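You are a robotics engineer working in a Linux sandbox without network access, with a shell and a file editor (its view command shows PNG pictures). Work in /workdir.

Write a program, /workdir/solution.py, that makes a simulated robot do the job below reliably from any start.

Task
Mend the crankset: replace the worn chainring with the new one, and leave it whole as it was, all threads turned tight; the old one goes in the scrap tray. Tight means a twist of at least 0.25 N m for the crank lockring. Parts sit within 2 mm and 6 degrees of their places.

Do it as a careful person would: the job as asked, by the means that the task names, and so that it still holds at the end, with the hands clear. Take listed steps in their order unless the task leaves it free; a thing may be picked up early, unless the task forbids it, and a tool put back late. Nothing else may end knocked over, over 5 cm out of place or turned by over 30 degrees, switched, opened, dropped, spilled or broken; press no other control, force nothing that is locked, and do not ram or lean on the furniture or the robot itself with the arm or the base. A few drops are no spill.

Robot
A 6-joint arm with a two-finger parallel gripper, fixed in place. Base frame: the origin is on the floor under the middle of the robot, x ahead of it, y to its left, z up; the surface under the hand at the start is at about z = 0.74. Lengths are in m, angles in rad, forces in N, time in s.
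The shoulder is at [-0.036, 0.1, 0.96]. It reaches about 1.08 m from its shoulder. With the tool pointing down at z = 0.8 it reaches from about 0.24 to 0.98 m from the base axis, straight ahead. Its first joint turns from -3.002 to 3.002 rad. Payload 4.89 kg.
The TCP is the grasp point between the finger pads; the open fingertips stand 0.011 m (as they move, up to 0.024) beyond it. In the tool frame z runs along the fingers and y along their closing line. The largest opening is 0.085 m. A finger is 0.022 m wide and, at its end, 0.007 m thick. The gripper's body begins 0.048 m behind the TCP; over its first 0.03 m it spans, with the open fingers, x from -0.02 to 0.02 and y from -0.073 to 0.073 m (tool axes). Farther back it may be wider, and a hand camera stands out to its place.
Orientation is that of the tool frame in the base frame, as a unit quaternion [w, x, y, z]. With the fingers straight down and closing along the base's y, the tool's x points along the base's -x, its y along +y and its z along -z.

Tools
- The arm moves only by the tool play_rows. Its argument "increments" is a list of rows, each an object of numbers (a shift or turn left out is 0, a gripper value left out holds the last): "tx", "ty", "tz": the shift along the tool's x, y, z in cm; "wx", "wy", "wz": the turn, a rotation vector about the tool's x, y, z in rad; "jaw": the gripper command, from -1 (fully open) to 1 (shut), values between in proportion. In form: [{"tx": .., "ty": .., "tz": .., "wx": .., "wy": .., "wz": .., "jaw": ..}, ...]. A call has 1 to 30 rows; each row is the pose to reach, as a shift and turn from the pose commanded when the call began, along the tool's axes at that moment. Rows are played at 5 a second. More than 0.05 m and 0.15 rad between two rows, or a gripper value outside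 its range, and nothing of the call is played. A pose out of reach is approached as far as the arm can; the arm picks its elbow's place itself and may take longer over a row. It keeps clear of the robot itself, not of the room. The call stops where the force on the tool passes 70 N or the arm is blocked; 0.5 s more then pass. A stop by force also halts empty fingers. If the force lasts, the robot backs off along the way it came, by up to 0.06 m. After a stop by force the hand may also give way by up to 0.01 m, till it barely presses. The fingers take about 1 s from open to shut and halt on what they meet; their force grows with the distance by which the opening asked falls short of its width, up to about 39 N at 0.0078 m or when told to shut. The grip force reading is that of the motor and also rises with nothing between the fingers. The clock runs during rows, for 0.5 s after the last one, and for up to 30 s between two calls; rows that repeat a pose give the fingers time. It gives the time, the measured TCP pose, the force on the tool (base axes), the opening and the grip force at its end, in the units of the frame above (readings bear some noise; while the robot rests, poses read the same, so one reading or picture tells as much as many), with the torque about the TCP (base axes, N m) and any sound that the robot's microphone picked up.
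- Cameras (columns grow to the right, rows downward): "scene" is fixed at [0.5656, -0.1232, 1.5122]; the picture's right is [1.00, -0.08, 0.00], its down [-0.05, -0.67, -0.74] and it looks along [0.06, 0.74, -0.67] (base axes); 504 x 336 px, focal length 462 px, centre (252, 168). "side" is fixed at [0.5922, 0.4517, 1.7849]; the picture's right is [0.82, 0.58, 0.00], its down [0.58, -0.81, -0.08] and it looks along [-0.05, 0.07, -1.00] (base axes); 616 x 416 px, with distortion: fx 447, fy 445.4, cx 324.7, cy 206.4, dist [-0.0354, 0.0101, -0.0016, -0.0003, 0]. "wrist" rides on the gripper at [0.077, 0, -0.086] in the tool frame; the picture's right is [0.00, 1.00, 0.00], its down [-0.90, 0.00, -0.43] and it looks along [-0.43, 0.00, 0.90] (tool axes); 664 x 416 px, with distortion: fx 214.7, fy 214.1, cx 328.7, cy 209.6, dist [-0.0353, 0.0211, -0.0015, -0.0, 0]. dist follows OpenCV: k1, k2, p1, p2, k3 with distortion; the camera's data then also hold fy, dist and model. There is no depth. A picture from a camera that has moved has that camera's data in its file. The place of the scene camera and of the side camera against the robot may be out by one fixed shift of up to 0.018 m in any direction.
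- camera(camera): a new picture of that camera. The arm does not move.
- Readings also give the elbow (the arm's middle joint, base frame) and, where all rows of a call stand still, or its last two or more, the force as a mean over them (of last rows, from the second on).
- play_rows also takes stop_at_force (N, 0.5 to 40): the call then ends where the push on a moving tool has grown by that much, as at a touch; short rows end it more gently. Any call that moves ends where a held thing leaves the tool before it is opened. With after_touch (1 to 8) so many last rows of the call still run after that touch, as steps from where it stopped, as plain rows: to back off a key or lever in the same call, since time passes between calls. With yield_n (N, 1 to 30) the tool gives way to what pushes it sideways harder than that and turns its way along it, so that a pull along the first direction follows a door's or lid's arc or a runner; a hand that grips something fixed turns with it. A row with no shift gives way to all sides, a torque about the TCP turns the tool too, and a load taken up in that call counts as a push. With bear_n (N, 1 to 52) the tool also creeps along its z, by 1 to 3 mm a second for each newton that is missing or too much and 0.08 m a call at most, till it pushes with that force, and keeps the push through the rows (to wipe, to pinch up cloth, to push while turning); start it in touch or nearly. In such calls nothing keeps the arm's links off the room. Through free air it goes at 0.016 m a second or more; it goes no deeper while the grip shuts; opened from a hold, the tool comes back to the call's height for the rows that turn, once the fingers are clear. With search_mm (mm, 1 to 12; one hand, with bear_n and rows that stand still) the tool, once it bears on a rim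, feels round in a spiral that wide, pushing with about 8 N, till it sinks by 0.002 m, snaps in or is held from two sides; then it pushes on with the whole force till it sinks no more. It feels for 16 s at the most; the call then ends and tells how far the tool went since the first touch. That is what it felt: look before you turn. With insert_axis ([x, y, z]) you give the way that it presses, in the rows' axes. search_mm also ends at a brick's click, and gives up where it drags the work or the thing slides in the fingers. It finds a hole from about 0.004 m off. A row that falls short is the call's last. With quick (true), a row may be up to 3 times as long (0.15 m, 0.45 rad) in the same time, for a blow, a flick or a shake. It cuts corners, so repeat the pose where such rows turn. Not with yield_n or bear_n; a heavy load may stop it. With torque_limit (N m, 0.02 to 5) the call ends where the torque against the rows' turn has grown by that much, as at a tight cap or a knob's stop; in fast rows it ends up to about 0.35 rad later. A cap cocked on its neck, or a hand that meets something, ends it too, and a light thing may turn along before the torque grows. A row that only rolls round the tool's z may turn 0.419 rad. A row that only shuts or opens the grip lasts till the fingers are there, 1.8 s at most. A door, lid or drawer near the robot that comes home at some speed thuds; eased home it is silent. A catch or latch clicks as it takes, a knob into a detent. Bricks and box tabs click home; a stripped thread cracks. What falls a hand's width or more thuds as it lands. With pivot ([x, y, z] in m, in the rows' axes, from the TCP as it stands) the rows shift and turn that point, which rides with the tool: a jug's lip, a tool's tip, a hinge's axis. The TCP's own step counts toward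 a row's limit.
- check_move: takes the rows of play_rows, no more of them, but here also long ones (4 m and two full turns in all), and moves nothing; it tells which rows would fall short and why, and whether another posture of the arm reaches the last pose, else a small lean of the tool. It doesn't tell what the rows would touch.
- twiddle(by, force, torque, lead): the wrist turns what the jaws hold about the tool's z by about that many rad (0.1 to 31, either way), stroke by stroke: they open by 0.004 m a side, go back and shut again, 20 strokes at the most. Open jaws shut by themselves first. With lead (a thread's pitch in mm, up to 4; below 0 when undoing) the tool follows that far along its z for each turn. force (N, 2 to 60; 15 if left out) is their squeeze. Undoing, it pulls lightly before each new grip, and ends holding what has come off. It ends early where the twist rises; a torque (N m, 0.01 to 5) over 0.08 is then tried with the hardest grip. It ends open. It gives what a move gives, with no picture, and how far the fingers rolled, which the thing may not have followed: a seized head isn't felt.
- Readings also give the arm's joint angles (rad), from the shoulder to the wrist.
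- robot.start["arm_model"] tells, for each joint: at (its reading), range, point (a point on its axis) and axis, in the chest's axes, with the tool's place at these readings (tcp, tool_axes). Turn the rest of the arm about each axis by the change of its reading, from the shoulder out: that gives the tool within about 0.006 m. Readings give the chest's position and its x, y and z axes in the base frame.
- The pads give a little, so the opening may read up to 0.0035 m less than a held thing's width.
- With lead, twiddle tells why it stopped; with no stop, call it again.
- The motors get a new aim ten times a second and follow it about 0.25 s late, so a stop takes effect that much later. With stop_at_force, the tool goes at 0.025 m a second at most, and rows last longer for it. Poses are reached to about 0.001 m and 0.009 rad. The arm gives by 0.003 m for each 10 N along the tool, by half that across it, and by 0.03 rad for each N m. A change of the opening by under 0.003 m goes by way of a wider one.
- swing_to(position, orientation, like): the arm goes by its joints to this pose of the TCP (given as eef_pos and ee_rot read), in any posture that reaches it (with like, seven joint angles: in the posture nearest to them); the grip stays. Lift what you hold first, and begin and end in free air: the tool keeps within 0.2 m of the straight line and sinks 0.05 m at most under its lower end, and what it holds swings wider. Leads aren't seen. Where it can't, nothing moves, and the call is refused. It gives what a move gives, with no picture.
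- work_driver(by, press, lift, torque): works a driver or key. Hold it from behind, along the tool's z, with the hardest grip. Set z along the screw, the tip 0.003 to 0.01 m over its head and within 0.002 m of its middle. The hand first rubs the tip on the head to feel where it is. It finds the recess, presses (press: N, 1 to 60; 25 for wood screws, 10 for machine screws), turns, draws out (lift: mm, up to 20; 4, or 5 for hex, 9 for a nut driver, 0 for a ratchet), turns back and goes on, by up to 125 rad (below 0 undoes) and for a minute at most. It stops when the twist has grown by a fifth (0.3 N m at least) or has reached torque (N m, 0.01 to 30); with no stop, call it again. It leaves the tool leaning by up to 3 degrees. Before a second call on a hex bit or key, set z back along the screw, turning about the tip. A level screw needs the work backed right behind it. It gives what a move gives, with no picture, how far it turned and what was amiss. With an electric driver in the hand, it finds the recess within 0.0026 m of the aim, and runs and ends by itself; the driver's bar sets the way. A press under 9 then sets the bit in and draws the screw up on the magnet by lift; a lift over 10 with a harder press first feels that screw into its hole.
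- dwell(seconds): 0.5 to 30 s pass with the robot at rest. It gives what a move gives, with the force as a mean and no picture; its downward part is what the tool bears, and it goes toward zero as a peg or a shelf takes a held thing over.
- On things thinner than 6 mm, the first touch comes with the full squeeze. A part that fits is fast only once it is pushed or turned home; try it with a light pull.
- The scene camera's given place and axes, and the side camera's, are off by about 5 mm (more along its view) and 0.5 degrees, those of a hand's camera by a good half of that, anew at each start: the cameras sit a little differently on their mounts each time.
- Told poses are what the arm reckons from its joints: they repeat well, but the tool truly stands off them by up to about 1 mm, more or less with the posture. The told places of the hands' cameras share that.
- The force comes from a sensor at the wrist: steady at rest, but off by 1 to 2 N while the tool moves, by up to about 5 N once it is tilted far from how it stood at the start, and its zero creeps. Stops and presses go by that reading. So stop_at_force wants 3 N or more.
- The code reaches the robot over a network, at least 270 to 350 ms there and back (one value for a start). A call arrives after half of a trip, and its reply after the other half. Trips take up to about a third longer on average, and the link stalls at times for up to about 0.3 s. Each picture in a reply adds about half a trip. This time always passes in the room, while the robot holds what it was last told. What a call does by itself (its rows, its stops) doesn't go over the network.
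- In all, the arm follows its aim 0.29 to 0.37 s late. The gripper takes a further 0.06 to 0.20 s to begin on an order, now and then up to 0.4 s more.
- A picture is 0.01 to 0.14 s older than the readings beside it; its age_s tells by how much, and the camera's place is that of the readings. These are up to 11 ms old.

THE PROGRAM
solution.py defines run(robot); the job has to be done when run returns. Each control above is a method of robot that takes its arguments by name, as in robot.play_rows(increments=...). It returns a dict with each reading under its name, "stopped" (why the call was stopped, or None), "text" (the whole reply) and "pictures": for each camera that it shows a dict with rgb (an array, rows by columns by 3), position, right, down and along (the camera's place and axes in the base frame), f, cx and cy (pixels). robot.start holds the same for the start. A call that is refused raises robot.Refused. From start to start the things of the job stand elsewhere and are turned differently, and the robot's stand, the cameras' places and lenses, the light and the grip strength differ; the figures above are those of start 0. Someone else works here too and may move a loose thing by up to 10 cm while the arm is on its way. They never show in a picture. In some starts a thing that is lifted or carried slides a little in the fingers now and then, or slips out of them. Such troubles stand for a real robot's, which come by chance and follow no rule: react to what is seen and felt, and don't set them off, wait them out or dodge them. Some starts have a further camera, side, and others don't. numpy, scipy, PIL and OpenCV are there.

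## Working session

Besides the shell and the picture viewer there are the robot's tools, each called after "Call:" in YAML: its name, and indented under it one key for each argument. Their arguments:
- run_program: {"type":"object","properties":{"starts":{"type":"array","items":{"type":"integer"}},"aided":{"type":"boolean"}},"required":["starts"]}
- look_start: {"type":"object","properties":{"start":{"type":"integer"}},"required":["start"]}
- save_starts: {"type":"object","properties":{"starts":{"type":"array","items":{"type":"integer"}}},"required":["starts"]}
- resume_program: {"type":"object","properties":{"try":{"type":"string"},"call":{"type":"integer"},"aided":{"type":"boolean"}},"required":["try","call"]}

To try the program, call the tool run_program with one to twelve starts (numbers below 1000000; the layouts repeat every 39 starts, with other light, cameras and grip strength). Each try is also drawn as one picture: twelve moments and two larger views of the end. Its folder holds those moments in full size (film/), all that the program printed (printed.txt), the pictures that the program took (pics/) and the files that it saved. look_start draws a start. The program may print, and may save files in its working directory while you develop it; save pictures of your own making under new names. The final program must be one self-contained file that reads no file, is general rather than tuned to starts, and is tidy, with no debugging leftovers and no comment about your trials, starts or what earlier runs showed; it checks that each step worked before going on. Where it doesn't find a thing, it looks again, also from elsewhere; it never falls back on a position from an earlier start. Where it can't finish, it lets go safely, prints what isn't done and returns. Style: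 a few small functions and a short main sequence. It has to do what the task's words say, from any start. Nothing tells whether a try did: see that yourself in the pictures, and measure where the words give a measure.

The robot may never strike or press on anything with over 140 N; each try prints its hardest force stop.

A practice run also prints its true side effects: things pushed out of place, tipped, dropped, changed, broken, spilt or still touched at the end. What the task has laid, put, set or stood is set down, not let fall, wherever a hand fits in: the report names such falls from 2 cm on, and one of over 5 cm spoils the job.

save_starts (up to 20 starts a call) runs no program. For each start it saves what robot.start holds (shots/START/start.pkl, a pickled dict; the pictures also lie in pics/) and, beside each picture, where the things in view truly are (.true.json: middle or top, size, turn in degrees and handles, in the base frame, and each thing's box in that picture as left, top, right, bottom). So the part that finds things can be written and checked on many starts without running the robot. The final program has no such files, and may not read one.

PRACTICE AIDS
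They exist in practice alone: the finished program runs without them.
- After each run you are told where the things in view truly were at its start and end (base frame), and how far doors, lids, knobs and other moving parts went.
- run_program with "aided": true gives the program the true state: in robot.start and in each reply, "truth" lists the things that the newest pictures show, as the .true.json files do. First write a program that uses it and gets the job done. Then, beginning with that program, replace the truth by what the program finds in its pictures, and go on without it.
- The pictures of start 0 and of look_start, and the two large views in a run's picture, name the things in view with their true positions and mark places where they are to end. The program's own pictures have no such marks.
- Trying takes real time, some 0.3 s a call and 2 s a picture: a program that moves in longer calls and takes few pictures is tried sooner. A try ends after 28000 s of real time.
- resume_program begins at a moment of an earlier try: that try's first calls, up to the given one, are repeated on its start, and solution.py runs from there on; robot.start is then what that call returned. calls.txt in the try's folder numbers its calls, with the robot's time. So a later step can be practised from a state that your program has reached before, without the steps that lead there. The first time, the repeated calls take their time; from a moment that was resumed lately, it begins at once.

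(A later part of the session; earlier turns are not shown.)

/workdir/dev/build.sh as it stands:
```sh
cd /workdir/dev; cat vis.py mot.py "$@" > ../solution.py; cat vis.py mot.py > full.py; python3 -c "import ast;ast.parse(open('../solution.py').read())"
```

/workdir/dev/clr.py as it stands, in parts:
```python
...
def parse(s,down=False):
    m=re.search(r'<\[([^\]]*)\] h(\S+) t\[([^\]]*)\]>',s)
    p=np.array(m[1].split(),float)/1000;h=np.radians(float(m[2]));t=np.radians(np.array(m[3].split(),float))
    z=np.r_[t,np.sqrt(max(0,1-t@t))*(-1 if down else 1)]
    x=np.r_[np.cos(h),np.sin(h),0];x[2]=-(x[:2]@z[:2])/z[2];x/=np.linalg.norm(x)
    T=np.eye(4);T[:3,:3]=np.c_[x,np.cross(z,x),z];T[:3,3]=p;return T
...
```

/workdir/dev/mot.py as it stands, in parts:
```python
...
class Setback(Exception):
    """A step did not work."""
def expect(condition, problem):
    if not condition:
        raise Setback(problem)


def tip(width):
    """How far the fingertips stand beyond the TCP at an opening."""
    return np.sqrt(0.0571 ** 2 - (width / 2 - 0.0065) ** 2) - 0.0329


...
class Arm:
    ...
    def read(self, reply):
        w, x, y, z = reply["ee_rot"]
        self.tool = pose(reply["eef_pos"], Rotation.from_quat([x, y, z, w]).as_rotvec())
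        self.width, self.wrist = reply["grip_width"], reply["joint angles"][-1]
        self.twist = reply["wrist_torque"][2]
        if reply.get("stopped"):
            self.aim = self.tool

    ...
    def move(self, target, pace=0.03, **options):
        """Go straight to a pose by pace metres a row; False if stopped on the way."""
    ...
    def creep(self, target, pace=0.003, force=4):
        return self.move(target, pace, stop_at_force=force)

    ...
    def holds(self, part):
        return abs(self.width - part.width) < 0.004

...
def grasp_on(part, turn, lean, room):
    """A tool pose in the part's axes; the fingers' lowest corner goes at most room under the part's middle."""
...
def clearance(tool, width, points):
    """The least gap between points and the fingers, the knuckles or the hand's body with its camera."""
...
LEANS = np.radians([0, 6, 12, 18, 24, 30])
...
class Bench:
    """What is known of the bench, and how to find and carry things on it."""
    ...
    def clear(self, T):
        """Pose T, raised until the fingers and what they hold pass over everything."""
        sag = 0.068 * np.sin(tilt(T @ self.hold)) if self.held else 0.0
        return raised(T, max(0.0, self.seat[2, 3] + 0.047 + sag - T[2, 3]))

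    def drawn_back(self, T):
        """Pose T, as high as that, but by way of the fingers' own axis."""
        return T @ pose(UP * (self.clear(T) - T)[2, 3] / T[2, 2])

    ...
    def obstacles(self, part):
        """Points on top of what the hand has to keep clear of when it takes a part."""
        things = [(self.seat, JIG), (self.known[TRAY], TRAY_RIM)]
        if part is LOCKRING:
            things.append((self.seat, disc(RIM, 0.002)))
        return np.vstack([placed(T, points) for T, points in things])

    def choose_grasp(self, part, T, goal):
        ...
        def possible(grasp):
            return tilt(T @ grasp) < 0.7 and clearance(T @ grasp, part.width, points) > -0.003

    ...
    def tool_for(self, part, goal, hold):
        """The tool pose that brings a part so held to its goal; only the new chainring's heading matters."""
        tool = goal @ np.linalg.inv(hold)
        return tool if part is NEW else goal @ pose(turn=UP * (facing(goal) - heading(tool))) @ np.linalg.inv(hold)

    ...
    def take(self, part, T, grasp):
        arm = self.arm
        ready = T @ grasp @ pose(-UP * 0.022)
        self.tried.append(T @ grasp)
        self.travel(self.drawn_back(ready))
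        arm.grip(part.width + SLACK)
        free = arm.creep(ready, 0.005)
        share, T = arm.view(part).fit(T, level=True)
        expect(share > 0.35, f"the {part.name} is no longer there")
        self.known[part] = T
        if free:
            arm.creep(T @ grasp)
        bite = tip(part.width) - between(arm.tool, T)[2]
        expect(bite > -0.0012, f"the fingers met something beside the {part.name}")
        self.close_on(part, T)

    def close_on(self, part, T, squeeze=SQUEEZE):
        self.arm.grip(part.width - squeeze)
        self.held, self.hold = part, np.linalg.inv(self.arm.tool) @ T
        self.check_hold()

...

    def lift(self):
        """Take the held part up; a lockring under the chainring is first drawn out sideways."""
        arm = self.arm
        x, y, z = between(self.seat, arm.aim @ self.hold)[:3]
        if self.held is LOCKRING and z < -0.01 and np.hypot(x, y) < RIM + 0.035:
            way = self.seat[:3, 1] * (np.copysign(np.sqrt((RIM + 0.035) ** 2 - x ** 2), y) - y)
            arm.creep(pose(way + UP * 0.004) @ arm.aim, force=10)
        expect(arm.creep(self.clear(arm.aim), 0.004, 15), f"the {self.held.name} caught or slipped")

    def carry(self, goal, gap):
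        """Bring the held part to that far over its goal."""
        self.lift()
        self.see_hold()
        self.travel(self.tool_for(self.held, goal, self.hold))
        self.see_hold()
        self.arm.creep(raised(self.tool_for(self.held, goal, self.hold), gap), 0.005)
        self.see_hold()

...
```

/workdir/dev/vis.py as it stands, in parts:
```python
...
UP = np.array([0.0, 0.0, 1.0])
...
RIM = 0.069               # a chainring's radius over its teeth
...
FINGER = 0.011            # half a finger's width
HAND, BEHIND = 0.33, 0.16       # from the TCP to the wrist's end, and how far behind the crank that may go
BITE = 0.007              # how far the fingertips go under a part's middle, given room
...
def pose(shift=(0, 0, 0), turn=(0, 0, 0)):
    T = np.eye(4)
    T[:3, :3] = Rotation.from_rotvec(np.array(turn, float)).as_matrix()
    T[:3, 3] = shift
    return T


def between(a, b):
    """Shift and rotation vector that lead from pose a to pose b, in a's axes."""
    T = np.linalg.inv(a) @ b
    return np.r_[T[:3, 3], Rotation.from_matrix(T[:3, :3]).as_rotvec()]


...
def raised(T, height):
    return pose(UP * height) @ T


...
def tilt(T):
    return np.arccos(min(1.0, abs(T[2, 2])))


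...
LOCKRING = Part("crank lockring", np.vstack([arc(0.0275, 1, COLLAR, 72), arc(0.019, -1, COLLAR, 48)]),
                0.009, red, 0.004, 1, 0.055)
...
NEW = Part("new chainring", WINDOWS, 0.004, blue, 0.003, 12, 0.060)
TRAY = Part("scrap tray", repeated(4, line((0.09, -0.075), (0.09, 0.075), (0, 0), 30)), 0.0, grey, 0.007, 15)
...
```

Call:
run_program:
  starts: [136,175,214,137,138,139,144,145,146,161]
  aided: true

```text
start 136: the program ran to its end; ended at 628 s after 382 calls; force stops 0; side effects: none; picture: runs/031_start136/film.png
truly, at the start (base frame, m): new chainring middle [0.712, 0.405, 0.789], turned -31.0 degrees; crank lockring middle [0.438, 0.622, 0.806], turned -45.0 degrees; worn chainring middle [0.438, 0.622, 0.8], turned -45.0 degrees; scrap tray top [0.29, 0.757, 0.744], turned -45.0 degrees; ring stand middle [0.712, 0.405, 0.767], turned -31.0 degrees
truly, at the end (base frame, m): new chainring middle [0.439, 0.623, 0.8], turned -45.0 degrees; crank lockring middle [0.438, 0.622, 0.806], turned -63.0 degrees; worn chainring middle [0.29, 0.756, 0.746], turned -111.0 degrees; scrap tray top [0.29, 0.757, 0.744], turned -45.0 degrees; scrap tray middle [0.29, 0.757, 0.755], turned -45.0 degrees; ring stand middle [0.712, 0.405, 0.767], turned -31.0 degrees
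248 DROP new  TRUE [0.608, 0.51, 0.771] -30.0 26
#164 Setback: test.
303 DROP new  TRUE [0.489, 0.586, 0.801] -41.0 12
#196 Setback: test.
#222 Setback: the new chainring is no longer there.
383 DROP new  TRUE [0.543, 0.688, 0.742] -31.0 0
#249 Setback: test.
The lockring is tightened to 0.64 N m.
The crankset is mended.

start 175: the program ran to its end; ended at 581 s after 351 calls; force stops 0; side effects: none; picture: runs/031_start175/film.png
truly, at the start (base frame, m): new chainring middle [0.712, 0.405, 0.789], turned -31.0 degrees; crank lockring middle [0.438, 0.622, 0.806], turned -45.0 degrees; worn chainring middle [0.438, 0.622, 0.8], turned -45.0 degrees; scrap tray top [0.29, 0.757, 0.744], turned -45.0 degrees; ring stand middle [0.712, 0.405, 0.767], turned -31.0 degrees
truly, at the end (base frame, m): new chainring middle [0.439, 0.622, 0.8], turned -45.0 degrees; crank lockring middle [0.438, 0.622, 0.806], turned -51.0 degrees; worn chainring middle [0.291, 0.757, 0.746], turned -29.0 degrees; scrap tray top [0.29, 0.757, 0.744], turned -45.0 degrees; scrap tray middle [0.29, 0.757, 0.755], turned -45.0 degrees; ring stand middle [0.712, 0.405, 0.767], turned -31.0 degrees
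(no side) 253 DROP new  TRUE [0.511, 0.566, 0.791] -41.0 3
#161 Setback: test.
296 DROP new  TRUE [0.455, 0.599, 0.806] -50.0 17
#190 Setback: test.
336 DROP new  TRUE [0.453, 0.605, 0.806] -48.0 17
#217 Setback: test.
The lockring is tightened to 0.48 N m.
The crankset is mended.

start 214: the program ran to its end; ended at 589 s after 363 calls; force stops 0; side effects: none; picture: runs/031_start214/film.png
truly, at the start (base frame, m): new chainring middle [0.712, 0.405, 0.789], turned -31.0 degrees; crank lockring middle [0.438, 0.622, 0.806], turned -45.0 degrees; worn chainring middle [0.438, 0.622, 0.8], turned -45.0 degrees; scrap tray top [0.29, 0.757, 0.744], turned -45.0 degrees
truly, at the end (base frame, m): new chainring middle [0.439, 0.622, 0.8], turned -45.0 degrees; crank lockring middle [0.438, 0.622, 0.806], turned -56.0 degrees; worn chainring middle [0.29, 0.757, 0.746], turned -21.0 degrees; scrap tray top [0.29, 0.757, 0.744], turned -45.0 degrees; scrap tray middle [0.29, 0.757, 0.755], turned -45.0 degrees; ring stand middle [0.712, 0.405, 0.767], turned -31.0 degrees
249 DROP new  TRUE [0.463, 0.602, 0.806] -44.0 17
#164 Setback: test.
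288 DROP new  TRUE [0.463, 0.594, 0.806] -44.0 16
#191 Setback: test.
336 DROP new  TRUE [0.473, 0.575, 0.801] -43.0 12
#224 Setback: test.
The lockring is tightened to 0.45 N m.
The crankset is mended.

start 137: the program ran to its end; ended at 605 s after 359 calls; force stops 0; side effects: none; picture: runs/031_start137/film.png
truly, at the start (base frame, m): new chainring middle [0.591, 0.448, 0.789], turned -20.0 degrees; crank lockring middle [0.509, 0.693, 0.806], turned -45.0 degrees; worn chainring middle [0.509, 0.693, 0.8], turned -45.0 degrees; scrap tray top [0.361, 0.827, 0.744], turned -45.0 degrees; ring stand middle [0.591, 0.448, 0.767], turned -20.0 degrees
truly, at the end (base frame, m): new chainring middle [0.509, 0.693, 0.8], turned -45.0 degrees; crank lockring middle [0.509, 0.693, 0.806], turned -57.0 degrees; worn chainring middle [0.36, 0.827, 0.746], turned -24.0 degrees; scrap tray top [0.361, 0.827, 0.744], turned -45.0 degrees; scrap tray middle [0.361, 0.827, 0.755], turned -45.0 degrees; ring stand middle [0.591, 0.448, 0.767], turned -20.0 degrees
(no side) 250 DROP new  TRUE [0.539, 0.551, 0.769] -33.0 25
#161 Setback: test.
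302 DROP new  TRUE [0.501, 0.596, 0.766] -86.0 22
#193 Setback: test.
359 DROP new  TRUE [0.492, 0.543, 0.746] -65.0 4
#225 Setback: test.
The lockring is tightened to 0.52 N m.
The crankset is mended.

start 138: the program ran to its end; ended at 610 s after 362 calls; force stops 0; side effects: none; picture: runs/031_start138/film.png
truly, at the start (base frame, m): new chainring middle [0.722, 0.317, 0.789], turned -38.0 degrees; crank lockring middle [0.544, 0.587, 0.806], turned -45.0 degrees; worn chainring middle [0.544, 0.587, 0.8], turned -45.0 degrees; scrap tray top [0.396, 0.721, 0.744], turned -45.0 degrees
truly, at the end (base frame, m): new chainring middle [0.545, 0.587, 0.8], turned -45.0 degrees; crank lockring middle [0.544, 0.587, 0.806], turned -56.0 degrees; worn chainring middle [0.396, 0.721, 0.746], turned -29.0 degrees; scrap tray top [0.396, 0.721, 0.744], turned -45.0 degrees; scrap tray middle [0.396, 0.721, 0.755], turned -45.0 degrees; ring stand middle [0.722, 0.317, 0.767], turned -38.0 degrees
(no side) 252 DROP new  TRUE [0.567, 0.553, 0.805] -44.0 17
#161 Setback: test.
300 DROP new  TRUE [0.544, 0.495, 0.768] -26.0 24
#193 Setback: test.
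358 DROP new  TRUE [0.519, 0.49, 0.746] -31.0 4
#225 Setback: test.
The lockring is tightened to 0.56 N m.
The crankset is mended.

start 139: the program ran to its end; ended at 557 s after 756 calls; force stops 0; side effects: none; picture: runs/031_start139/film.png
truly, at the start (base frame, m): new chainring middle [0.896, 0.46, 0.789], turned -75.0 degrees; crank lockring middle [0.615, 0.658, 0.806], turned -45.0 degrees; worn chainring middle [0.615, 0.658, 0.8], turned -45.0 degrees; scrap tray top [0.467, 0.792, 0.744], turned -45.0 degrees
truly, at the end (base frame, m): new chainring middle [0.742, 0.658, 0.746], turned -60.0 degrees; crank lockring middle [0.502, 0.537, 0.744], turned -35.0 degrees; worn chainring middle [0.467, 0.791, 0.746], turned -31.0 degrees; scrap tray top [0.467, 0.792, 0.744], turned -45.0 degrees; ring stand middle [0.896, 0.46, 0.767], turned -75.0 degrees; scrap tray middle [0.467, 0.792, 0.755], turned -45.0 degrees
254 DROP new  TRUE [0.742, 0.658, 0.746] -60.0 4
#173 Setback: test.
#225 Setback: the new chainring is out of reach.
#269 Setback: the new chainring is out of reach.
#313 Setback: the new chainring is out of reach.
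#357 Setback: the new chainring is out of reach.
#401 Setback: the new chainring is out of reach.
#445 Setback: the new chainring is out of reach.
#489 Setback: the new chainring is out of reach.
#533 Setback: the new chainring is out of reach.
#577 Setback: the new chainring is out of reach.
#621 Setback: the new chainring is out of reach.
#665 Setback: the new chainring is out of reach.
#709 Setback: the new chainring is out of reach.
#753 Setback: the new chainring is out of reach.
Not done: reassemble crankset.

start 144: the program ran to its end; ended at 478 s after 345 calls; force stops 0; side effects: none; picture: runs/031_start144/film.png
truly, at the start (base frame, m): new chainring middle [0.808, 0.408, 0.789], turned -43.0 degrees; crank lockring middle [0.544, 0.587, 0.806], turned -45.0 degrees; worn chainring middle [0.544, 0.587, 0.8], turned -45.0 degrees; scrap tray top [0.396, 0.721, 0.744], turned -45.0 degrees; left catch middle [0.62, -0.252, 1.078], turned to 0.1 degrees (shut 0.0, open 70.0)
truly, at the end (base frame, m): new chainring middle [0.637, 0.539, 0.779], turned -66.0 degrees; crank lockring middle [0.432, 0.466, 0.744], turned -35.0 degrees; worn chainring middle [0.395, 0.721, 0.746], turned -29.0 degrees; scrap tray top [0.396, 0.721, 0.744], turned -45.0 degrees; ring stand middle [0.808, 0.408, 0.767], turned -43.0 degrees; scrap tray middle [0.396, 0.721, 0.755], turned -45.0 degrees
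truly, parts that move: left catch turns from 0 (shut) to 70 (open) degrees: 0.1 at the start, 0.1 to 0.1 on the way, 0.1 at the end
256 DROP new  TRUE [0.661, 0.505, 0.782] -74.0 37
#164 Setback: test.
310 DROP new  TRUE [0.636, 0.538, 0.78] -65.0 35
#196 Setback: test.
#213 Setback: the new chainring is out of reach.
#228 Setback: the new chainring is out of reach.
#237 Setback: the new chainring is out of reach.
#246 Setback: the new chainring is out of reach.
#261 Setback: the new chainring is out of reach.
#270 Setback: the new chainring is out of reach.
#279 Setback: the new chainring is out of reach.
#294 Setback: the new chainring is out of reach.
#309 Setback: the new chainring is out of reach.
#318 Setback: the new chainring is out of reach.
#333 Setback: the new chainring is out of reach.
#342 Setback: the new chainring is out of reach.
Not done: reassemble crankset.

start 145: the program ran to its end; ended at 630 s after 380 calls; force stops 0; side effects: none; picture: runs/031_start145/film.png
truly, at the start (base frame, m): new chainring middle [0.852, 0.382, 0.789], turned -62.0 degrees; crank lockring middle [0.58, 0.552, 0.806], turned -45.0 degrees; worn chainring middle [0.58, 0.552, 0.8], turned -45.0 degrees; scrap tray top [0.431, 0.686, 0.744], turned -45.0 degrees; scrap tray middle [0.431, 0.686, 0.755], turned -45.0 degrees
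truly, at the end (base frame, m): new chainring middle [0.58, 0.551, 0.8], turned -45.0 degrees; crank lockring middle [0.58, 0.552, 0.806], turned -59.0 degrees; worn chainring middle [0.431, 0.686, 0.746], turned -32.0 degrees; scrap tray top [0.431, 0.686, 0.744], turned -45.0 degrees; scrap tray middle [0.431, 0.686, 0.755], turned -45.0 degrees; ring stand middle [0.852, 0.382, 0.767], turned -62.0 degrees
250 DROP new  TRUE [0.705, 0.471, 0.782] -18.0 38
#164 Setback: test.
322 DROP new  TRUE [0.628, 0.515, 0.801] -28.0 12
#211 Setback: test.
380 DROP new  TRUE [0.698, 0.572, 0.746] -12.0 4
#245 Setback: test.
The lockring is tightened to 0.56 N m.
The crankset is mended.

start 146: the program ran to its end; ended at 910 s after 701 calls; force stops 0; side effects: none; picture: runs/031_start146/film.png
truly, at the start (base frame, m): new chainring middle [0.751, 0.557, 0.789], turned -30.0 degrees; crank lockring middle [0.509, 0.693, 0.806], turned -45.0 degrees; worn chainring middle [0.509, 0.693, 0.8], turned -45.0 degrees; scrap tray top [0.36, 0.827, 0.744], turned -45.0 degrees
truly, at the end (base frame, m): new chainring middle [0.509, 0.693, 0.8], turned -45.0 degrees; crank lockring middle [0.509, 0.693, 0.806], turned -58.0 degrees; worn chainring middle [0.36, 0.828, 0.746], turned -24.0 degrees; scrap tray top [0.36, 0.827, 0.744], turned -45.0 degrees; scrap tray middle [0.36, 0.827, 0.755], turned -45.0 degrees; ring stand middle [0.751, 0.557, 0.767], turned -30.0 degrees
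250 DROP new  TRUE [0.63, 0.616, 0.781] -41.0 37
#164 Setback: test.
322 DROP new  TRUE [0.679, 0.701, 0.742] -31.0 0
#212 Setback: test.
370 DROP new  TRUE [0.653, 0.705, 0.742] -36.0 0
#244 Setback: test.
#267 Setback: the new chainring is no longer there.
#303 Setback: the new chainring caught or slipped.
#348 Setback: the new chainring is not in the fingers.
#391 Setback: the new chainring is not in the fingers.
#432 Setback: the new chainring is not in the fingers.
#472 Setback: the new chainring is not in the fingers.
#513 Setback: the new chainring is not in the fingers.
#552 Setback: the new chainring is not in the fingers.
The lockring is tightened to 0.54 N m.
The crankset is mended.

start 161: the program ran to its end; ended at 686 s after 576 calls; force stops 0; side effects: none; picture: runs/031_start161/film.png
truly, at the start (base frame, m): new chainring middle [0.822, 0.549, 0.789], turned -79.0 degrees; crank lockring middle [0.58, 0.693, 0.806], turned -45.0 degrees; worn chainring middle [0.58, 0.693, 0.8], turned -45.0 degrees; scrap tray top [0.431, 0.827, 0.744], turned -45.0 degrees
truly, at the end (base frame, m): new chainring middle [0.72, 0.621, 0.771], turned -54.0 degrees; crank lockring middle [0.474, 0.566, 0.744], turned -35.0 degrees; worn chainring middle [0.432, 0.827, 0.746], turned -27.0 degrees; scrap tray top [0.431, 0.827, 0.744], turned -45.0 degrees; ring stand middle [0.822, 0.549, 0.767], turned -79.0 degrees; scrap tray middle [0.431, 0.827, 0.755], turned -45.0 degrees
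(no side) 244 DROP new  TRUE [0.726, 0.624, 0.771] -55.0 26
#173 Setback: test.
#211 Setback: the new chainring caught or slipped.
#241 Setback: the new chainring caught or slipped.
#271 Setback: the new chainring caught or slipped.
#301 Setback: the new chainring caught or slipped.
#331 Setback: the new chainring caught or slipped.
#361 Setback: the new chainring caught or slipped.
#391 Setback: the new chainring caught or slipped.
#421 Setback: the new chainring caught or slipped.
#451 Setback: the new chainring caught or slipped.
#481 Setback: the new chainring caught or slipped.
#511 Setback: the new chainring caught or slipped.
#541 Setback: the new chainring caught or slipped.
#571 Setback: the new chainring caught or slipped.
Not done: reassemble crankset.
```

```bash
cd /workdir/runs; grep -v "search\|shot" 031_start161/log.txt | awk '/SETBACK #211/{c++} c==1' | head -22 | cut -c1-210; echo; grep -v "search\|shot" 031_start146/log.txt | awk '/SETBACK #348/{c++} c==1' | head -20 | tail -12| cut -c1-210; grep -h "choose_grasp" 031_start146/log.txt 031_start161/log.txt | cut -c1-120;  for s in 139 144; do grep "find (new" 031_start$s/log.txt | tail -1; tail -1 031_start$s/log.txt; done
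```

```text
 293.6 SETBACK #211 the new chainring caught or slipped
 295.4    #212 1 {} -> [0.7199, 0.6193, 0.7869] F [1.0, -0.2, -0.4] T -0.02 w 0.06 44.1 j -0.014  
 296.8    #213 11 {'tx': 0.17, 'ty': -0.11, 'tz': 3.13} -> [0.7198, 0.6192, 0.7861] F [1.2, 0.4, 0.5] T -0.02 w 0.06 43.3 j -0.014 in row 3: the force on the tool changed by as much a 
 298.7    #214 1 {'jaw': -0.65} -> [0.7204, 0.6199, 0.7863] F [0.0, -0.7, 0.4] T -0.01 w 0.0707 0.0 j -0.014  
 302.2    #215 13 {'tz': -6.17} -> [0.7177, 0.6156, 0.8475] F [0.1, -1.0, -0.2] T -0.02 w 0.0707 0.0 j -0.017  
 303.6    #216 1 {'jaw': -1.0} -> [0.7177, 0.6156, 0.8475] F [-0.2, -0.9, -0.2] T -0.04 w 0.0851 0.0 j -0.017  
 305.2    #218 2 {'tx': -0.47, 'ty': 0.29, 'tz': -1.05, 'wx': 0.03, 'wy': 0.06, 'wz': -0.1} -> [0.7199, 0.6207, 0.8585] F [-0.1, -0.6, 0.0] T -0.02 w 0.0851 0.1 j -0.098  
 308.6    #221 9 {'tx': 0.04, 'ty': -0.45, 'wz': -1.0} -> [0.7218, 0.6166, 0.8582] F [0.3, -1.0, 0.0] T -0.01 w 0.0851 0.1 j -1.108  
 308.6 confirm (new chainring, <[724.8 623.  772.2] h-55.1 t[22.  13.3]>) = True TRUE [0.723, 0.622, 0.771] -54.0 26
 308.6 find (new chainring) = <[722.6 622.1 772.6] h-54.4 t[20.5 15.5]> TRUE [0.723, 0.622, 0.771] -54.0 26
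 308.6 on_splines (<[722.6 622.1 772.6] h-54.4 t[20.5 15.5]>) = False 
 308.6 choose_grasp  = <[  0.  -11.    8.7] h-90.0 t[ 0.  28.6]> TRUE [0.723, 0.622, 0.771] -54.0 26
 315.4    #235 10 {'tx': -0.18, 'ty': 0.78, 'tz': 1.07, 'wx': 0.04, 'wy': -0.04, 'wz': 1.09} -> [0.7146, 0.6177, 0.8481] F [0.5, -0.9, 0.1] T -0.01 w 0.0851 0.1 j -0.014  
 316.9    #236 1 {'jaw': -0.65} -> [0.7145, 0.6176, 0.8481] F [0.3, -1.0, 0.4] T 0.0 w 0.0704 0.0 j -0.016  
 319.5    #237 9 {'tx': 0.03, 'tz': 4.06} -> [0.7163, 0.618, 0.8077] F [0.4, -0.7, 0.2] T 0.0 w 0.0704 0.0 j -0.017  
 322.4    #239 8 {'tx': 0.04, 'tz': 2.21} -> [0.7171, 0.6183, 0.7855] F [0.4, -0.4, 0.1] T 0.02 w 0.0704 0.0 j -0.017  
 324.1    #240 1 {'jaw': -0.13} -> [0.718, 0.619, 0.7865] F [3.3, 2.2, 1.4] T 0.05 w 0.06 43.9 j -0.01  
 324.1 pick  = None hold <[-4.2  0.  14.2] h-90.1 t[-28.8   0.1]> <[722.2 621.8 772.6] h-54.4 t[20.5 15.5]> TRUE [0.723, 0.622, 0.771] -54.0 26
 325.8    #241 24 {'tx': -0.54, 'ty': -0.1, 'tz': -9.27} -> [0.7179, 0.619, 0.7867] F [1.9, 0.2, -2.2] T 0.05 w 0.06 43.6 j -0.01 in row 4: the force on the tool changed by as much a 
 325.8 SETBACK #241 the new chainring caught or slipped
 327.6    #242 1 {} -> [0.7179, 0.619, 0.7867] F [4.1, 3.4, -2.6] T 0.02 w 0.06 43.7 j -0.01  
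 328.9    #243 11 {'tx': 0.16, 'ty': 0.03, 'tz': 3.1} -> [0.7178, 0.619, 0.7866] F [0.7, -0.4, 0.1] T -0.01 w 0.06 43.9 j -0.01 in row 3: the force on the tool changed by as much a 

 497.6 find (new chainring) = <[662.2 701.4 742.9] h-35.8 t[ 0.3 -0.3]> TRUE [0.662, 0.701, 0.742] -36.0 0
 497.6 on_splines (<[662.2 701.4 742.9] h-35.8 t[ 0.3 -0.3]>) = False 
 497.6 choose_grasp  = <[-0.  -0.6 18.3] h90.0 t[0. 6.]> TRUE [0.662, 0.701, 0.742] -36.0 0
 509.1    #385 1 {'wz': 0.1} -> [0.6457, 0.6808, 0.8571] F [0.1, 0.9, -0.5] T 0.0 w 0.0852 0.0 j 0.005  
 515.1    #386 25 {'tx': -1.65, 'ty': 0.27, 'tz': 0.98, 'wx': -0.15, 'wy': 0.02, 'wz': 2.9} -> [0.6567, 0.6939, 0.8478] F [0.2, 0.2, -0.3] T 0.02 w 0.0852 0.1 j 2.904  
 516.6    #387 1 {'jaw': -0.65} -> [0.6568, 0.6938, 0.8476] F [0.4, 0.8, -0.4] T 0.01 w 0.0704 0.1 j 2.902  
 520.2    #388 13 {'tz': 6.48} -> [0.6602, 0.6992, 0.7831] F [0.6, 0.0, -0.1] T 0.02 w 0.0704 0.0 j 2.906  
 523.2    #390 8 {'tx': -0.04, 'ty': -0.02, 'tz': 2.16} -> [0.6611, 0.7, 0.7613] F [0.4, 0.5, -0.2] T 0.02 w 0.0704 0.2 j 2.906  
 524.8    #391 1 {'jaw': -0.13} -> [0.6613, 0.7007, 0.7659] F [-1.5, -0.5, 6.5] T -0.02 w 0.0488 1.5 j 2.906  
 524.8 SETBACK #391 the new chainring is not in the fingers
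 526.6    #392 1 {} -> [0.6613, 0.7007, 0.7659] F [-1.2, -0.1, 6.4] T -0.03 w 0.0488 1.4 j 2.906  
 528.8    #393 1 {'jaw': -0.65} -> [0.6611, 0.7004, 0.7651] F [0.4, 0.6, -0.5] T 0.01 w 0.0704 0.0 j 2.906  
 175.8 choose_grasp  = <[ 0.   0.  12.1] h-90.0 t[-0.  0.]> TRUE [0.509, 0.693, 0.8] -45.0 0
 226.4 choose_grasp  = <[ 0.   0.  12.1] h-90.0 t[-0.  0.]> TRUE [0.751, 0.557, 0.789] -30.0 0
 295.7 choose_grasp  = <[ 0.  -8.7 10.1] h-90.0 t[-0.  23.3]> TRUE [0.63, 0.616, 0.781] -41.0 37
 343.6 choose_grasp  = <[ 0.  -0.6 17.9] h-90.0 t[-0.  6.]> TRUE [0.679, 0.701, 0.742] -31.0 0
 390.2 choose_grasp  = <[ 0.  -0.6 18.1] h-90.0 t[-0.  6.]> TRUE [0.653, 0.705, 0.742] -36.0 0
 414.5 choose_grasp  = <[-0.  -0.6 17.2] h90.0 t[0. 6.]> TRUE [0.677, 0.687, 0.742] -37.0 0
 458.2 choose_grasp  = <[-0.   0.5 19.8] h90.0 t[ 0.  17.7]> TRUE [0.663, 0.699, 0.742] -36.0 0
 497.6 choose_grasp  = <[-0.  -0.6 18.3] h90.0 t[0. 6.]> TRUE [0.662, 0.701, 0.742] -36.0 0
 539.2 choose_grasp  = <[ 0.  -0.6 18.1] h-90.0 t[-0.  6.]> TRUE [0.663, 0.701, 0.742] -36.0 0
 571.6 choose_grasp  = <[-0.   0.5 19.8] h90.0 t[ 0.  17.7]> TRUE [0.665, 0.7, 0.742] -36.0 0
 611.6 choose_grasp  = <[ 0.  -0.6 17.9] h-90.0 t[-0.  6.]> TRUE [0.667, 0.7, 0.742] -36.0 0
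 644.0 choose_grasp  = <[-0.  -1.7 19.9] h90.0 t[ 0.  23.3]> TRUE [0.667, 0.701, 0.742] -36.0 0
 684.4 choose_grasp  = <[ 0.  -0.6 18.5] h-90.0 t[-0.  6.]> TRUE [0.668, 0.703, 0.742] -36.0 0
 733.9 choose_grasp  = <[-0.   0.  16.4] h67.6 t[ 0. -0.]> TRUE [0.411, 0.56, 0.744] -36.0 0
 166.3 choose_grasp  = <[ 0.   0.  12.1] h-90.0 t[-0.  0.]> TRUE [0.58, 0.693, 0.8] -45.0 0
 219.3 choose_grasp  = <[ 0.  -4.2 11.7] h-90.0 t[-0.  11.9]> TRUE [0.822, 0.549, 0.789] -79.0 0
 279.4 choose_grasp  = <[  0.  -11.    8.7] h-90.0 t[ 0.  28.6]> TRUE [0.726, 0.624, 0.771] -55.0 26
 308.6 choose_grasp  = <[  0.  -11.    8.7] h-90.0 t[ 0.  28.6]> TRUE [0.723, 0.622, 0.771] -54.0 26
 340.2 choose_grasp  = <[  0.  -11.    8.7] h-90.0 t[ 0.  28.6]> TRUE [0.722, 0.621, 0.771] -54.0 27
 372.3 choose_grasp  = <[  0.  -11.    8.7] h-90.0 t[ 0.  28.6]> TRUE [0.721, 0.621, 0.771] -54.0 27
 403.6 choose_grasp  = <[  0.  -11.    8.7] h-90.0 t[ 0.  28.6]> TRUE [0.721, 0.621, 0.771] -54.0 27
 435.5 choose_grasp  = <[  0.  -11.    8.7] h-90.0 t[ 0.  28.6]> TRUE [0.721, 0.621, 0.771] -54.0 27
 467.7 choose_grasp  = <[  0.  -11.    8.7] h-90.0 t[ 0.  28.6]> TRUE [0.721, 0.621, 0.771] -54.0 27
 499.4 choose_grasp  = <[  0.  -11.    8.7] h-90.0 t[ 0.  28.6]> TRUE [0.721, 0.621, 0.771] -54.0 27
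 531.2 choose_grasp  = <[  0.  -11.    8.7] h-90.0 t[ 0.  28.6]> TRUE [0.721, 0.621, 0.771] -54.0 27
 563.4 choose_grasp  = <[  0.  -11.    8.7] h-90.0 t[ 0.  28.6]> TRUE [0.721, 0.621, 0.771] -54.0 27
 595.1 choose_grasp  = <[  0.  -11.    8.7] h-90.0 t[ 0.  28.6]> TRUE [0.721, 0.621, 0.771] -54.0 27
 627.0 choose_grasp  = <[  0.  -11.    8.7] h-90.0 t[ 0.  28.6]> TRUE [0.721, 0.621, 0.771] -54.0 27
 659.2 choose_grasp  = <[  0.  -11.    8.7] h-90.0 t[ 0.  28.6]> TRUE [0.721, 0.621, 0.771] -54.0 27
 542.8 find (new chainring) = <[741.9 657.9 748.1] h-59.7 t[3.2 3.1]> TRUE [0.742, 0.658, 0.746] -60.0 4
 557.2 seat <[615.2 657.8 800.6] h-44.9 t[0. 0.]> cpu 9
 472.4 find (new chainring) = <[636.2 538.3 779.4] h-66.5 t[24.7 21.9]> TRUE [0.637, 0.539, 0.779] -66.0 35
 477.5 seat <[543.5 586.8 799. ] h-45.1 t[0. 0.]> cpu 12
```

```bash
cd /workdir/dev && cat > clr2.py <<'EOF'
exec(open('clr.py').read().split('P={')[0])
for seat,T in (('<[615.2 657.8 800.6] h-44.9 t[0. 0.]>','<[741.9 657.9 748.1] h-59.7 t[3.2 3.1]>'),('<[543.5 586.8 799. ] h-45.1 t[0. 0.]>','<[636.2 538.3 779.4] h-66.5 t[24.7 21.9]>')):
    b=Bench.__new__(Bench);b.seat=parse(seat);T=parse(T);b.known={TRAY:pose((0.4,0.75,0.77))};b.held=None;part=NEW
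    room=T[2,3]-b.top-0.0007
    points=b.obstacles(part); points = points[points[:, 2] > T[2, 3] - min(room, BITE) + 0.002 - 0.04 * np.sin(tilt(T))]
    for turn in range(4):
        o=[]
        for lean in np.r_[-LEANS[:0:-1],LEANS]:
            g=grasp_on(part,turn*np.pi/2,lean,room); there=b.tool_for(part,b.seat,np.linalg.inv(g))
            beh=lambda Q: between(b.seat,b.drawn_back(Q)@pose(-UP*HAND))[1]*1000
            o.append(f"{np.degrees(lean):.0f}:c{clearance(T@g,.06,points)*1000:.0f},t{np.degrees(tilt(T@g)):.0f},w{beh(T@g):.0f}/{beh(there):.0f}")
        print(turn,*o)
    print()
EOF
python3 clr2.py
```

```text
0 -30:c6,t31,w175/0 -24:c5,t25,w165/0 -18:c4,t20,w155/0 -12:c3,t14,w144/0 -6:c2,t8,w134/0 0:c0,t4,w123/0 6:c-1,t7,w111/0 12:c-1,t12,w101/0 18:c-2,t17,w89/0 24:c-3,t23,w76/0 30:c-4,t29,w64/0
1 -30:c4,t26,w-89/-187 -24:c10,t20,w-46/-150 -18:c17,t14,w-2/-112 -12:c22,t8,w41/-74 -6:c23,t2,w80/-39 0:c23,t4,w123/0 6:c22,t10,w165/39 12:c18,t16,w204/74 18:c17,t22,w247/112 24:c16,t28,w290/150 30:c19,t34,w332/187
2 -30:c-4,t29,w64/-0 -24:c-3,t23,w76/-0 -18:c-2,t17,w89/-0 -12:c-1,t12,w101/0 -6:c-1,t7,w111/-0 0:c0,t4,w123/0 6:c2,t8,w134/-0 12:c3,t14,w144/-0 18:c4,t20,w155/-0 24:c5,t25,w165/-0 30:c6,t31,w175/0
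3 -30:c19,t34,w332/187 -24:c16,t28,w290/150 -18:c17,t22,w247/112 -12:c18,t16,w204/74 -6:c22,t10,w165/39 0:c23,t4,w123/0 6:c16,t2,w80/-39 12:c5,t8,w41/-74 18:c-4,t14,w-2/-112 24:c-6,t20,w-46/-150 30:c-9,t26,w-89/-187

0 -30:c-1,t53,w333/0 -24:c0,t49,w323/0 -18:c1,t45,w311/0 -12:c1,t41,w299/0 -6:c1,t38,w284/0 0:c3,t35,w268/0 6:c3,t33,w250/0 12:c3,t32,w230/0 18:c4,t33,w209/0 24:c2,t34,w185/-0 30:c2,t35,w160/-0
1 -30:c-7,t13,w78/-198 -24:c-7,t15,w118/-159 -18:c-6,t19,w157/-120 -12:c-7,t24,w195/-80 -6:c-7,t30,w232/-40 0:c-7,t35,w268/0 6:c-7,t41,w304/40 12:c-7,t47,w339/80 18:c-7,t52,w375/120 24:c-7,t58,w414/159 30:c-5,t64,w459/198
2 -30:c2,t35,w160/-0 -24:c2,t34,w185/-0 -18:c4,t33,w209/0 -12:c3,t32,w230/-0 -6:c3,t33,w250/-0 0:c3,t35,w268/0 6:c1,t38,w284/0 12:c1,t41,w299/0 18:c1,t45,w311/0 24:c0,t49,w323/0 30:c-1,t53,w333/0
3 -30:c-5,t64,w459/198 -24:c-7,t58,w414/159 -18:c-7,t52,w375/120 -12:c-7,t47,w339/80 -6:c-7,t41,w304/40 0:c-7,t35,w268/0 6:c-7,t30,w232/-40 12:c-7,t24,w195/-80 18:c-6,t19,w157/-120 24:c-7,t15,w118/-159 30:c-7,t13,w78/-198
```

```bash
cd /workdir/dev && python3 - <<'EOF'
def sub(f,a,b):
    s=open(f).read(); assert s.count(a)==1,(f,a,s.count(a)); open(f,'w').write(s.replace(a,b))
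sub('mot.py','part.width, points) > -0.003','part.width, points) > -0.008')
sub('mot.py','''        if free:
            arm.creep(T @ grasp)
''','''        if free and arm.creep(T @ grasp) and part is not LOCKRING and T[2, 3] < self.top + 0.005:
            T = self.feel_bench(part, T)
''')
sub('mot.py','''    def close_on(''','''    def feel_bench(self, part, T):
        """Touch the bench round a thin part and rise so that the fingertips skim it as they close; corrects pose T."""
        arm = self.arm
        arm.creep(raised(arm.aim, -0.009), 0.001)
        floor = arm.tool[2, 3] + tip(arm.width) * arm.tool[2, 2] - FINGER * abs(arm.tool[2, 0])
        arm.move(raised(arm.aim, tip(part.width) - tip(arm.width)))
        return raised(T, floor + part.thickness / 2 - T[2, 3])

    def close_on(''')
s=open('mot.py').read()
a=s.index('    def lift(self)'); b=s.index('    def carry(')
s=s[:a]+'''    def lift(self):
        """Take the held part up; from under the chainring, or if it hooks on the crank, draw it out sideways."""
        arm = self.arm
        x, y, z = between(self.seat, arm.aim @ self.hold)[:3]
        aside = self.seat[:3, 1] * np.sign(y)
        if self.held is LOCKRING and z < -0.01 and np.hypot(x, y) < RIM + 0.035:
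            arm.creep(pose(aside * (np.sqrt((RIM + 0.035) ** 2 - x ** 2) - abs(y)) + UP * 0.004) @ arm.aim, force=10)
        for _ in range(3):
            if arm.creep(self.clear(arm.aim), 0.004, 15):
                return
            expect(z < -0.01 and arm.holds(self.held), f"the {self.held.name} caught or slipped")
            arm.creep(pose(aside * 0.012) @ arm.aim, force=10)
        raise Setback(f"the {self.held.name} is caught")

'''+s[b:]
open('mot.py','w').write(s)
EOF
sh build.sh dbg.py dbg7.py; awk 'length>120{print FILENAME":"FNR": "length": "$0}' vis.py mot.py
```

```text
(no output)
```

Call:
run_program:
  starts: [139,178,144,183,145,146,185,161,200,150]
  aided: true

```text
start 139: the program ran to its end; ended at 602 s after 368 calls; force stops 0; side effects: none; picture: runs/032_start139/film.png
truly, at the start (base frame, m): new chainring middle [0.896, 0.46, 0.789], turned -75.0 degrees; crank lockring middle [0.615, 0.658, 0.806], turned -45.0 degrees; worn chainring middle [0.615, 0.658, 0.8], turned -45.0 degrees; scrap tray top [0.467, 0.792, 0.744], turned -45.0 degrees
truly, at the end (base frame, m): new chainring middle [0.615, 0.658, 0.8], turned -45.0 degrees; crank lockring middle [0.615, 0.658, 0.806], turned -60.0 degrees; worn chainring middle [0.466, 0.792, 0.746], turned -30.0 degrees; scrap tray top [0.467, 0.792, 0.744], turned -45.0 degrees; scrap tray middle [0.467, 0.792, 0.755], turned -45.0 degrees; ring stand middle [0.896, 0.46, 0.767], turned -75.0 degrees
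256 DROP new  TRUE [0.691, 0.597, 0.792] -63.0 4
#173 Setback: test.
299 DROP new  TRUE [0.59, 0.556, 0.746] -62.0 4
#202 Setback: test.
356 DROP new  TRUE [0.582, 0.554, 0.75] -66.0 4
#234 Setback: test.
The lockring is tightened to 0.53 N m.
The crankset is mended.

start 178: the program ran to its end; ended at 682 s after 466 calls; force stops 0; side effects: none; picture: runs/032_start178/film.png
truly, at the start (base frame, m): new chainring middle [0.896, 0.46, 0.789], turned -75.0 degrees; crank lockring middle [0.615, 0.658, 0.806], turned -45.0 degrees; worn chainring middle [0.615, 0.658, 0.8], turned -45.0 degrees; scrap tray top [0.467, 0.792, 0.744], turned -45.0 degrees
truly, at the end (base frame, m): new chainring middle [0.616, 0.658, 0.8], turned -45.0 degrees; crank lockring middle [0.615, 0.658, 0.806], turned -56.0 degrees; worn chainring middle [0.467, 0.792, 0.746], turned -30.0 degrees; scrap tray top [0.467, 0.792, 0.744], turned -45.0 degrees; scrap tray middle [0.467, 0.792, 0.755], turned -45.0 degrees; ring stand middle [0.896, 0.46, 0.767], turned -75.0 degrees
(no side) 262 DROP new  TRUE [0.782, 0.55, 0.77] -60.0 26
#170 Setback: test.
339 DROP new  TRUE [0.73, 0.675, 0.746] -55.0 4
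#220 Setback: test.
408 DROP new  TRUE [0.736, 0.677, 0.746] -51.0 4
#293 Setback: test.
The lockring is tightened to 0.43 N m.
The crankset is mended.

start 144: the program ran to its end; ended at 637 s after 381 calls; force stops 0; side effects: none; picture: runs/032_start144/film.png
truly, at the start (base frame, m): new chainring middle [0.808, 0.408, 0.789], turned -43.0 degrees; crank lockring middle [0.544, 0.587, 0.806], turned -45.0 degrees; worn chainring middle [0.544, 0.587, 0.8], turned -45.0 degrees; scrap tray top [0.396, 0.721, 0.744], turned -45.0 degrees; left catch middle [0.62, -0.252, 1.078], turned to 0.1 degrees (shut 0.0, open 70.0)
truly, at the end (base frame, m): new chainring middle [0.544, 0.587, 0.8], turned -45.0 degrees; crank lockring middle [0.544, 0.587, 0.806], turned -59.0 degrees; worn chainring middle [0.396, 0.721, 0.746], turned -29.0 degrees; scrap tray top [0.396, 0.721, 0.744], turned -45.0 degrees; scrap tray middle [0.396, 0.721, 0.755], turned -45.0 degrees; ring stand middle [0.808, 0.408, 0.767], turned -43.0 degrees
truly, parts that move: left catch turns from 0 (shut) to 70 (open) degrees: 0.1 at the start, 0.1 to 0.1 on the way, 0.1 at the end
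256 DROP new  TRUE [0.674, 0.556, 0.77] -36.0 26
#164 Setback: test.
306 DROP new  TRUE [0.693, 0.586, 0.745] -33.0 3
#196 Setback: test.
353 DROP new  TRUE [0.646, 0.611, 0.746] -44.0 4
#225 Setback: test.
#250 Setback: the new chainring is no longer there.
The lockring is tightened to 0.53 N m.
The crankset is mended.

start 183: the program ran to its end; ended at 619 s after 471 calls; force stops 0; side effects: none; picture: runs/032_start183/film.png
truly, at the start (base frame, m): new chainring middle [0.808, 0.407, 0.789], turned -43.0 degrees; crank lockring middle [0.544, 0.587, 0.806], turned -45.0 degrees; worn chainring middle [0.544, 0.587, 0.8], turned -45.0 degrees; scrap tray top [0.396, 0.721, 0.744], turned -45.0 degrees; scrap tray middle [0.396, 0.721, 0.755], turned -45.0 degrees
truly, at the end (base frame, m): new chainring middle [0.689, 0.479, 0.777], turned -47.0 degrees; crank lockring middle [0.432, 0.465, 0.744], turned -34.0 degrees; worn chainring middle [0.396, 0.721, 0.746], turned -29.0 degrees; scrap tray top [0.396, 0.721, 0.744], turned -45.0 degrees; ring stand middle [0.808, 0.407, 0.767], turned -43.0 degrees; scrap tray middle [0.396, 0.721, 0.755], turned -45.0 degrees
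(no side) 255 DROP new  TRUE [0.689, 0.479, 0.777] -47.0 32
#164 Setback: test.
#204 Setback: the fingers met something beside the new chainring.
#226 Setback: the fingers met something beside the new chainring.
#248 Setback: the fingers met something beside the new chainring.
#270 Setback: the fingers met something beside the new chainring.
#292 Setback: the fingers met something beside the new chainring.
#314 Setback: the fingers met something beside the new chainring.
#336 Setback: the fingers met something beside the new chainring.
#358 Setback: the fingers met something beside the new chainring.
#380 Setback: the fingers met something beside the new chainring.
#402 Setback: the fingers met something beside the new chainring.
#424 Setback: the fingers met something beside the new chainring.
#446 Setback: the fingers met something beside the new chainring.
#468 Setback: the fingers met something beside the new chainring.
Not done: reassemble crankset.

start 145: the program ran to its end; ended at 614 s after 375 calls; force stops 0; side effects: none; picture: runs/032_start145/film.png
truly, at the start (base frame, m): new chainring middle [0.852, 0.382, 0.789], turned -62.0 degrees; crank lockring middle [0.58, 0.552, 0.806], turned -45.0 degrees; worn chainring middle [0.58, 0.552, 0.8], turned -45.0 degrees; scrap tray top [0.431, 0.686, 0.744], turned -45.0 degrees; scrap tray middle [0.431, 0.686, 0.755], turned -45.0 degrees
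truly, at the end (base frame, m): new chainring middle [0.58, 0.552, 0.8], turned -45.0 degrees; crank lockring middle [0.58, 0.552, 0.806], turned -61.0 degrees; worn chainring middle [0.432, 0.686, 0.746], turned -33.0 degrees; scrap tray top [0.431, 0.686, 0.744], turned -45.0 degrees; scrap tray middle [0.431, 0.686, 0.755], turned -45.0 degrees; ring stand middle [0.852, 0.382, 0.767], turned -62.0 degrees
250 DROP new  TRUE [0.727, 0.486, 0.77] -53.0 26
#164 Setback: test.
324 DROP new  TRUE [0.702, 0.549, 0.747] -52.0 4
#211 Setback: test.
373 DROP new  TRUE [0.629, 0.578, 0.78] -52.0 36
#242 Setback: test.
The lockring is tightened to 0.63 N m.
The crankset is mended.

start 146: the program ran to its end; ended at 623 s after 381 calls; force stops 0; side effects: none; picture: runs/032_start146/film.png
truly, at the start (base frame, m): new chainring middle [0.751, 0.557, 0.789], turned -30.0 degrees; crank lockring middle [0.509, 0.693, 0.806], turned -45.0 degrees; worn chainring middle [0.509, 0.693, 0.8], turned -45.0 degrees; scrap tray top [0.36, 0.827, 0.744], turned -45.0 degrees
truly, at the end (base frame, m): new chainring middle [0.509, 0.693, 0.8], turned -45.0 degrees; crank lockring middle [0.509, 0.693, 0.806], turned -57.0 degrees; worn chainring middle [0.36, 0.827, 0.746], turned -23.0 degrees; scrap tray top [0.36, 0.827, 0.744], turned -45.0 degrees; scrap tray middle [0.36, 0.827, 0.755], turned -45.0 degrees; ring stand middle [0.751, 0.557, 0.767], turned -30.0 degrees
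(no side) 250 DROP new  TRUE [0.636, 0.62, 0.781] -41.0 37
#161 Setback: test.
323 DROP new  TRUE [0.605, 0.705, 0.766] -54.0 22
#209 Setback: test.
375 DROP new  TRUE [0.612, 0.721, 0.746] -37.0 4
#245 Setback: test.
The lockring is tightened to 0.51 N m.
The crankset is mended.

start 185: the program ran to its end; ended at 649 s after 392 calls; force stops 0; side effects: none; picture: runs/032_start185/film.png
truly, at the start (base frame, m): new chainring middle [0.751, 0.556, 0.789], turned -30.0 degrees; crank lockring middle [0.509, 0.693, 0.806], turned -45.0 degrees; worn chainring middle [0.509, 0.693, 0.8], turned -45.0 degrees; scrap tray top [0.361, 0.827, 0.744], turned -45.0 degrees
truly, at the end (base frame, m): new chainring middle [0.509, 0.693, 0.8], turned -45.0 degrees; crank lockring middle [0.509, 0.693, 0.806], turned -58.0 degrees; worn chainring middle [0.361, 0.826, 0.746], turned -24.0 degrees; scrap tray top [0.361, 0.827, 0.744], turned -45.0 degrees; scrap tray middle [0.361, 0.827, 0.755], turned -45.0 degrees; ring stand middle [0.751, 0.556, 0.767], turned -30.0 degrees
257 DROP new  TRUE [0.624, 0.689, 0.765] -51.0 21
#164 Setback: test.
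308 DROP new  TRUE [0.618, 0.73, 0.746] -61.0 3
#197 Setback: test.
356 DROP new  TRUE [0.61, 0.728, 0.746] -62.0 4
#228 Setback: test.
The lockring is tightened to 0.52 N m.
The crankset is mended.

start 161: the program ran to its end; ended at 510 s after 476 calls; force stops 0; side effects: none; picture: runs/032_start161/film.png
truly, at the start (base frame, m): new chainring middle [0.822, 0.549, 0.789], turned -79.0 degrees; crank lockring middle [0.58, 0.693, 0.806], turned -45.0 degrees; worn chainring middle [0.58, 0.693, 0.8], turned -45.0 degrees; scrap tray top [0.431, 0.827, 0.744], turned -45.0 degrees
truly, at the end (base frame, m): new chainring middle [0.621, 0.721, 0.78], turned -48.0 degrees; crank lockring middle [0.474, 0.565, 0.744], turned -36.0 degrees; worn chainring middle [0.431, 0.827, 0.746], turned -27.0 degrees; scrap tray top [0.431, 0.827, 0.744], turned -45.0 degrees; scrap tray middle [0.431, 0.827, 0.755], turned -45.0 degrees; ring stand middle [0.822, 0.549, 0.767], turned -79.0 degrees
(no side) 244 DROP new  TRUE [0.638, 0.661, 0.803] -56.0 9
#173 Setback: test.
298 DROP new  TRUE [0.62, 0.722, 0.78] -44.0 36
#239 Setback: test.
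353 DROP new  TRUE [0.599, 0.712, 0.798] -44.0 45
#299 Setback: test.
#323 Setback: the new chainring is out of reach.
#338 Setback: the new chainring is out of reach.
#353 Setback: the new chainring is out of reach.
#368 Setback: the new chainring is out of reach.
#383 Setback: the new chainring is out of reach.
#398 Setback: the new chainring is out of reach.
#413 Setback: the new chainring is out of reach.
#428 Setback: the new chainring is out of reach.
#443 Setback: the new chainring is out of reach.
#458 Setback: the new chainring is out of reach.
#473 Setback: the new chainring is out of reach.
Not done: reassemble crankset.

start 200: the program ran to its end; ended at 607 s after 844 calls; force stops 0; side effects: none; picture: runs/032_start200/film.png
truly, at the start (base frame, m): new chainring middle [0.822, 0.549, 0.789], turned -79.0 degrees; crank lockring middle [0.58, 0.693, 0.806], turned -45.0 degrees; worn chainring middle [0.58, 0.693, 0.8], turned -45.0 degrees; scrap tray top [0.431, 0.827, 0.744], turned -45.0 degrees
truly, at the end (base frame, m): new chainring middle [0.663, 0.77, 0.742], turned -40.0 degrees; crank lockring middle [0.474, 0.566, 0.744], turned -35.0 degrees; worn chainring middle [0.431, 0.827, 0.746], turned -28.0 degrees; scrap tray top [0.431, 0.827, 0.744], turned -45.0 degrees; scrap tray middle [0.431, 0.827, 0.755], turned -45.0 degrees; ring stand middle [0.822, 0.549, 0.767], turned -79.0 degrees
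(no side) 253 DROP new  TRUE [0.721, 0.687, 0.746] -61.0 4
#173 Setback: test.
308 DROP new  TRUE [0.605, 0.711, 0.794] -49.0 53
#217 Setback: test.
369 DROP new  TRUE [0.62, 0.724, 0.78] -47.0 36
#283 Setback: test.
#341 Setback: the new chainring is out of reach.
#391 Setback: the new chainring is out of reach.
#441 Setback: the new chainring is out of reach.
#491 Setback: the new chainring is out of reach.
#541 Setback: the new chainring is out of reach.
#591 Setback: the new chainring is out of reach.
#641 Setback: the new chainring is out of reach.
#691 Setback: the new chainring is out of reach.
#741 Setback: the new chainring is out of reach.
#791 Setback: the new chainring is out of reach.
#841 Setback: the new chainring is out of reach.
Not done: reassemble crankset.

start 150: the program ran to its end; ended at 602 s after 383 calls; force stops 0; side effects: none; picture: runs/032_start150/film.png
truly, at the start (base frame, m): new chainring middle [0.866, 0.424, 0.789], turned -50.0 degrees; crank lockring middle [0.615, 0.658, 0.806], turned -45.0 degrees; worn chainring middle [0.615, 0.658, 0.8], turned -45.0 degrees; scrap tray top [0.466, 0.792, 0.744], turned -45.0 degrees; scrap tray middle [0.466, 0.792, 0.755], turned -45.0 degrees
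truly, at the end (base frame, m): new chainring middle [0.615, 0.658, 0.8], turned -45.0 degrees; crank lockring middle [0.615, 0.658, 0.806], turned -60.0 degrees; worn chainring middle [0.466, 0.792, 0.746], turned -31.0 degrees; scrap tray top [0.466, 0.792, 0.744], turned -45.0 degrees; scrap tray middle [0.466, 0.792, 0.755], turned -45.0 degrees; ring stand middle [0.866, 0.424, 0.767], turned -50.0 degrees
249 DROP new  TRUE [0.749, 0.539, 0.778] -56.0 33
#165 Setback: test.
314 DROP new  TRUE [0.662, 0.563, 0.778] -33.0 34
#217 Setback: test.
365 DROP new  TRUE [0.623, 0.63, 0.806] -34.0 22
#249 Setback: test.
The lockring is tightened to 0.61 N m.
The crankset is mended.
```

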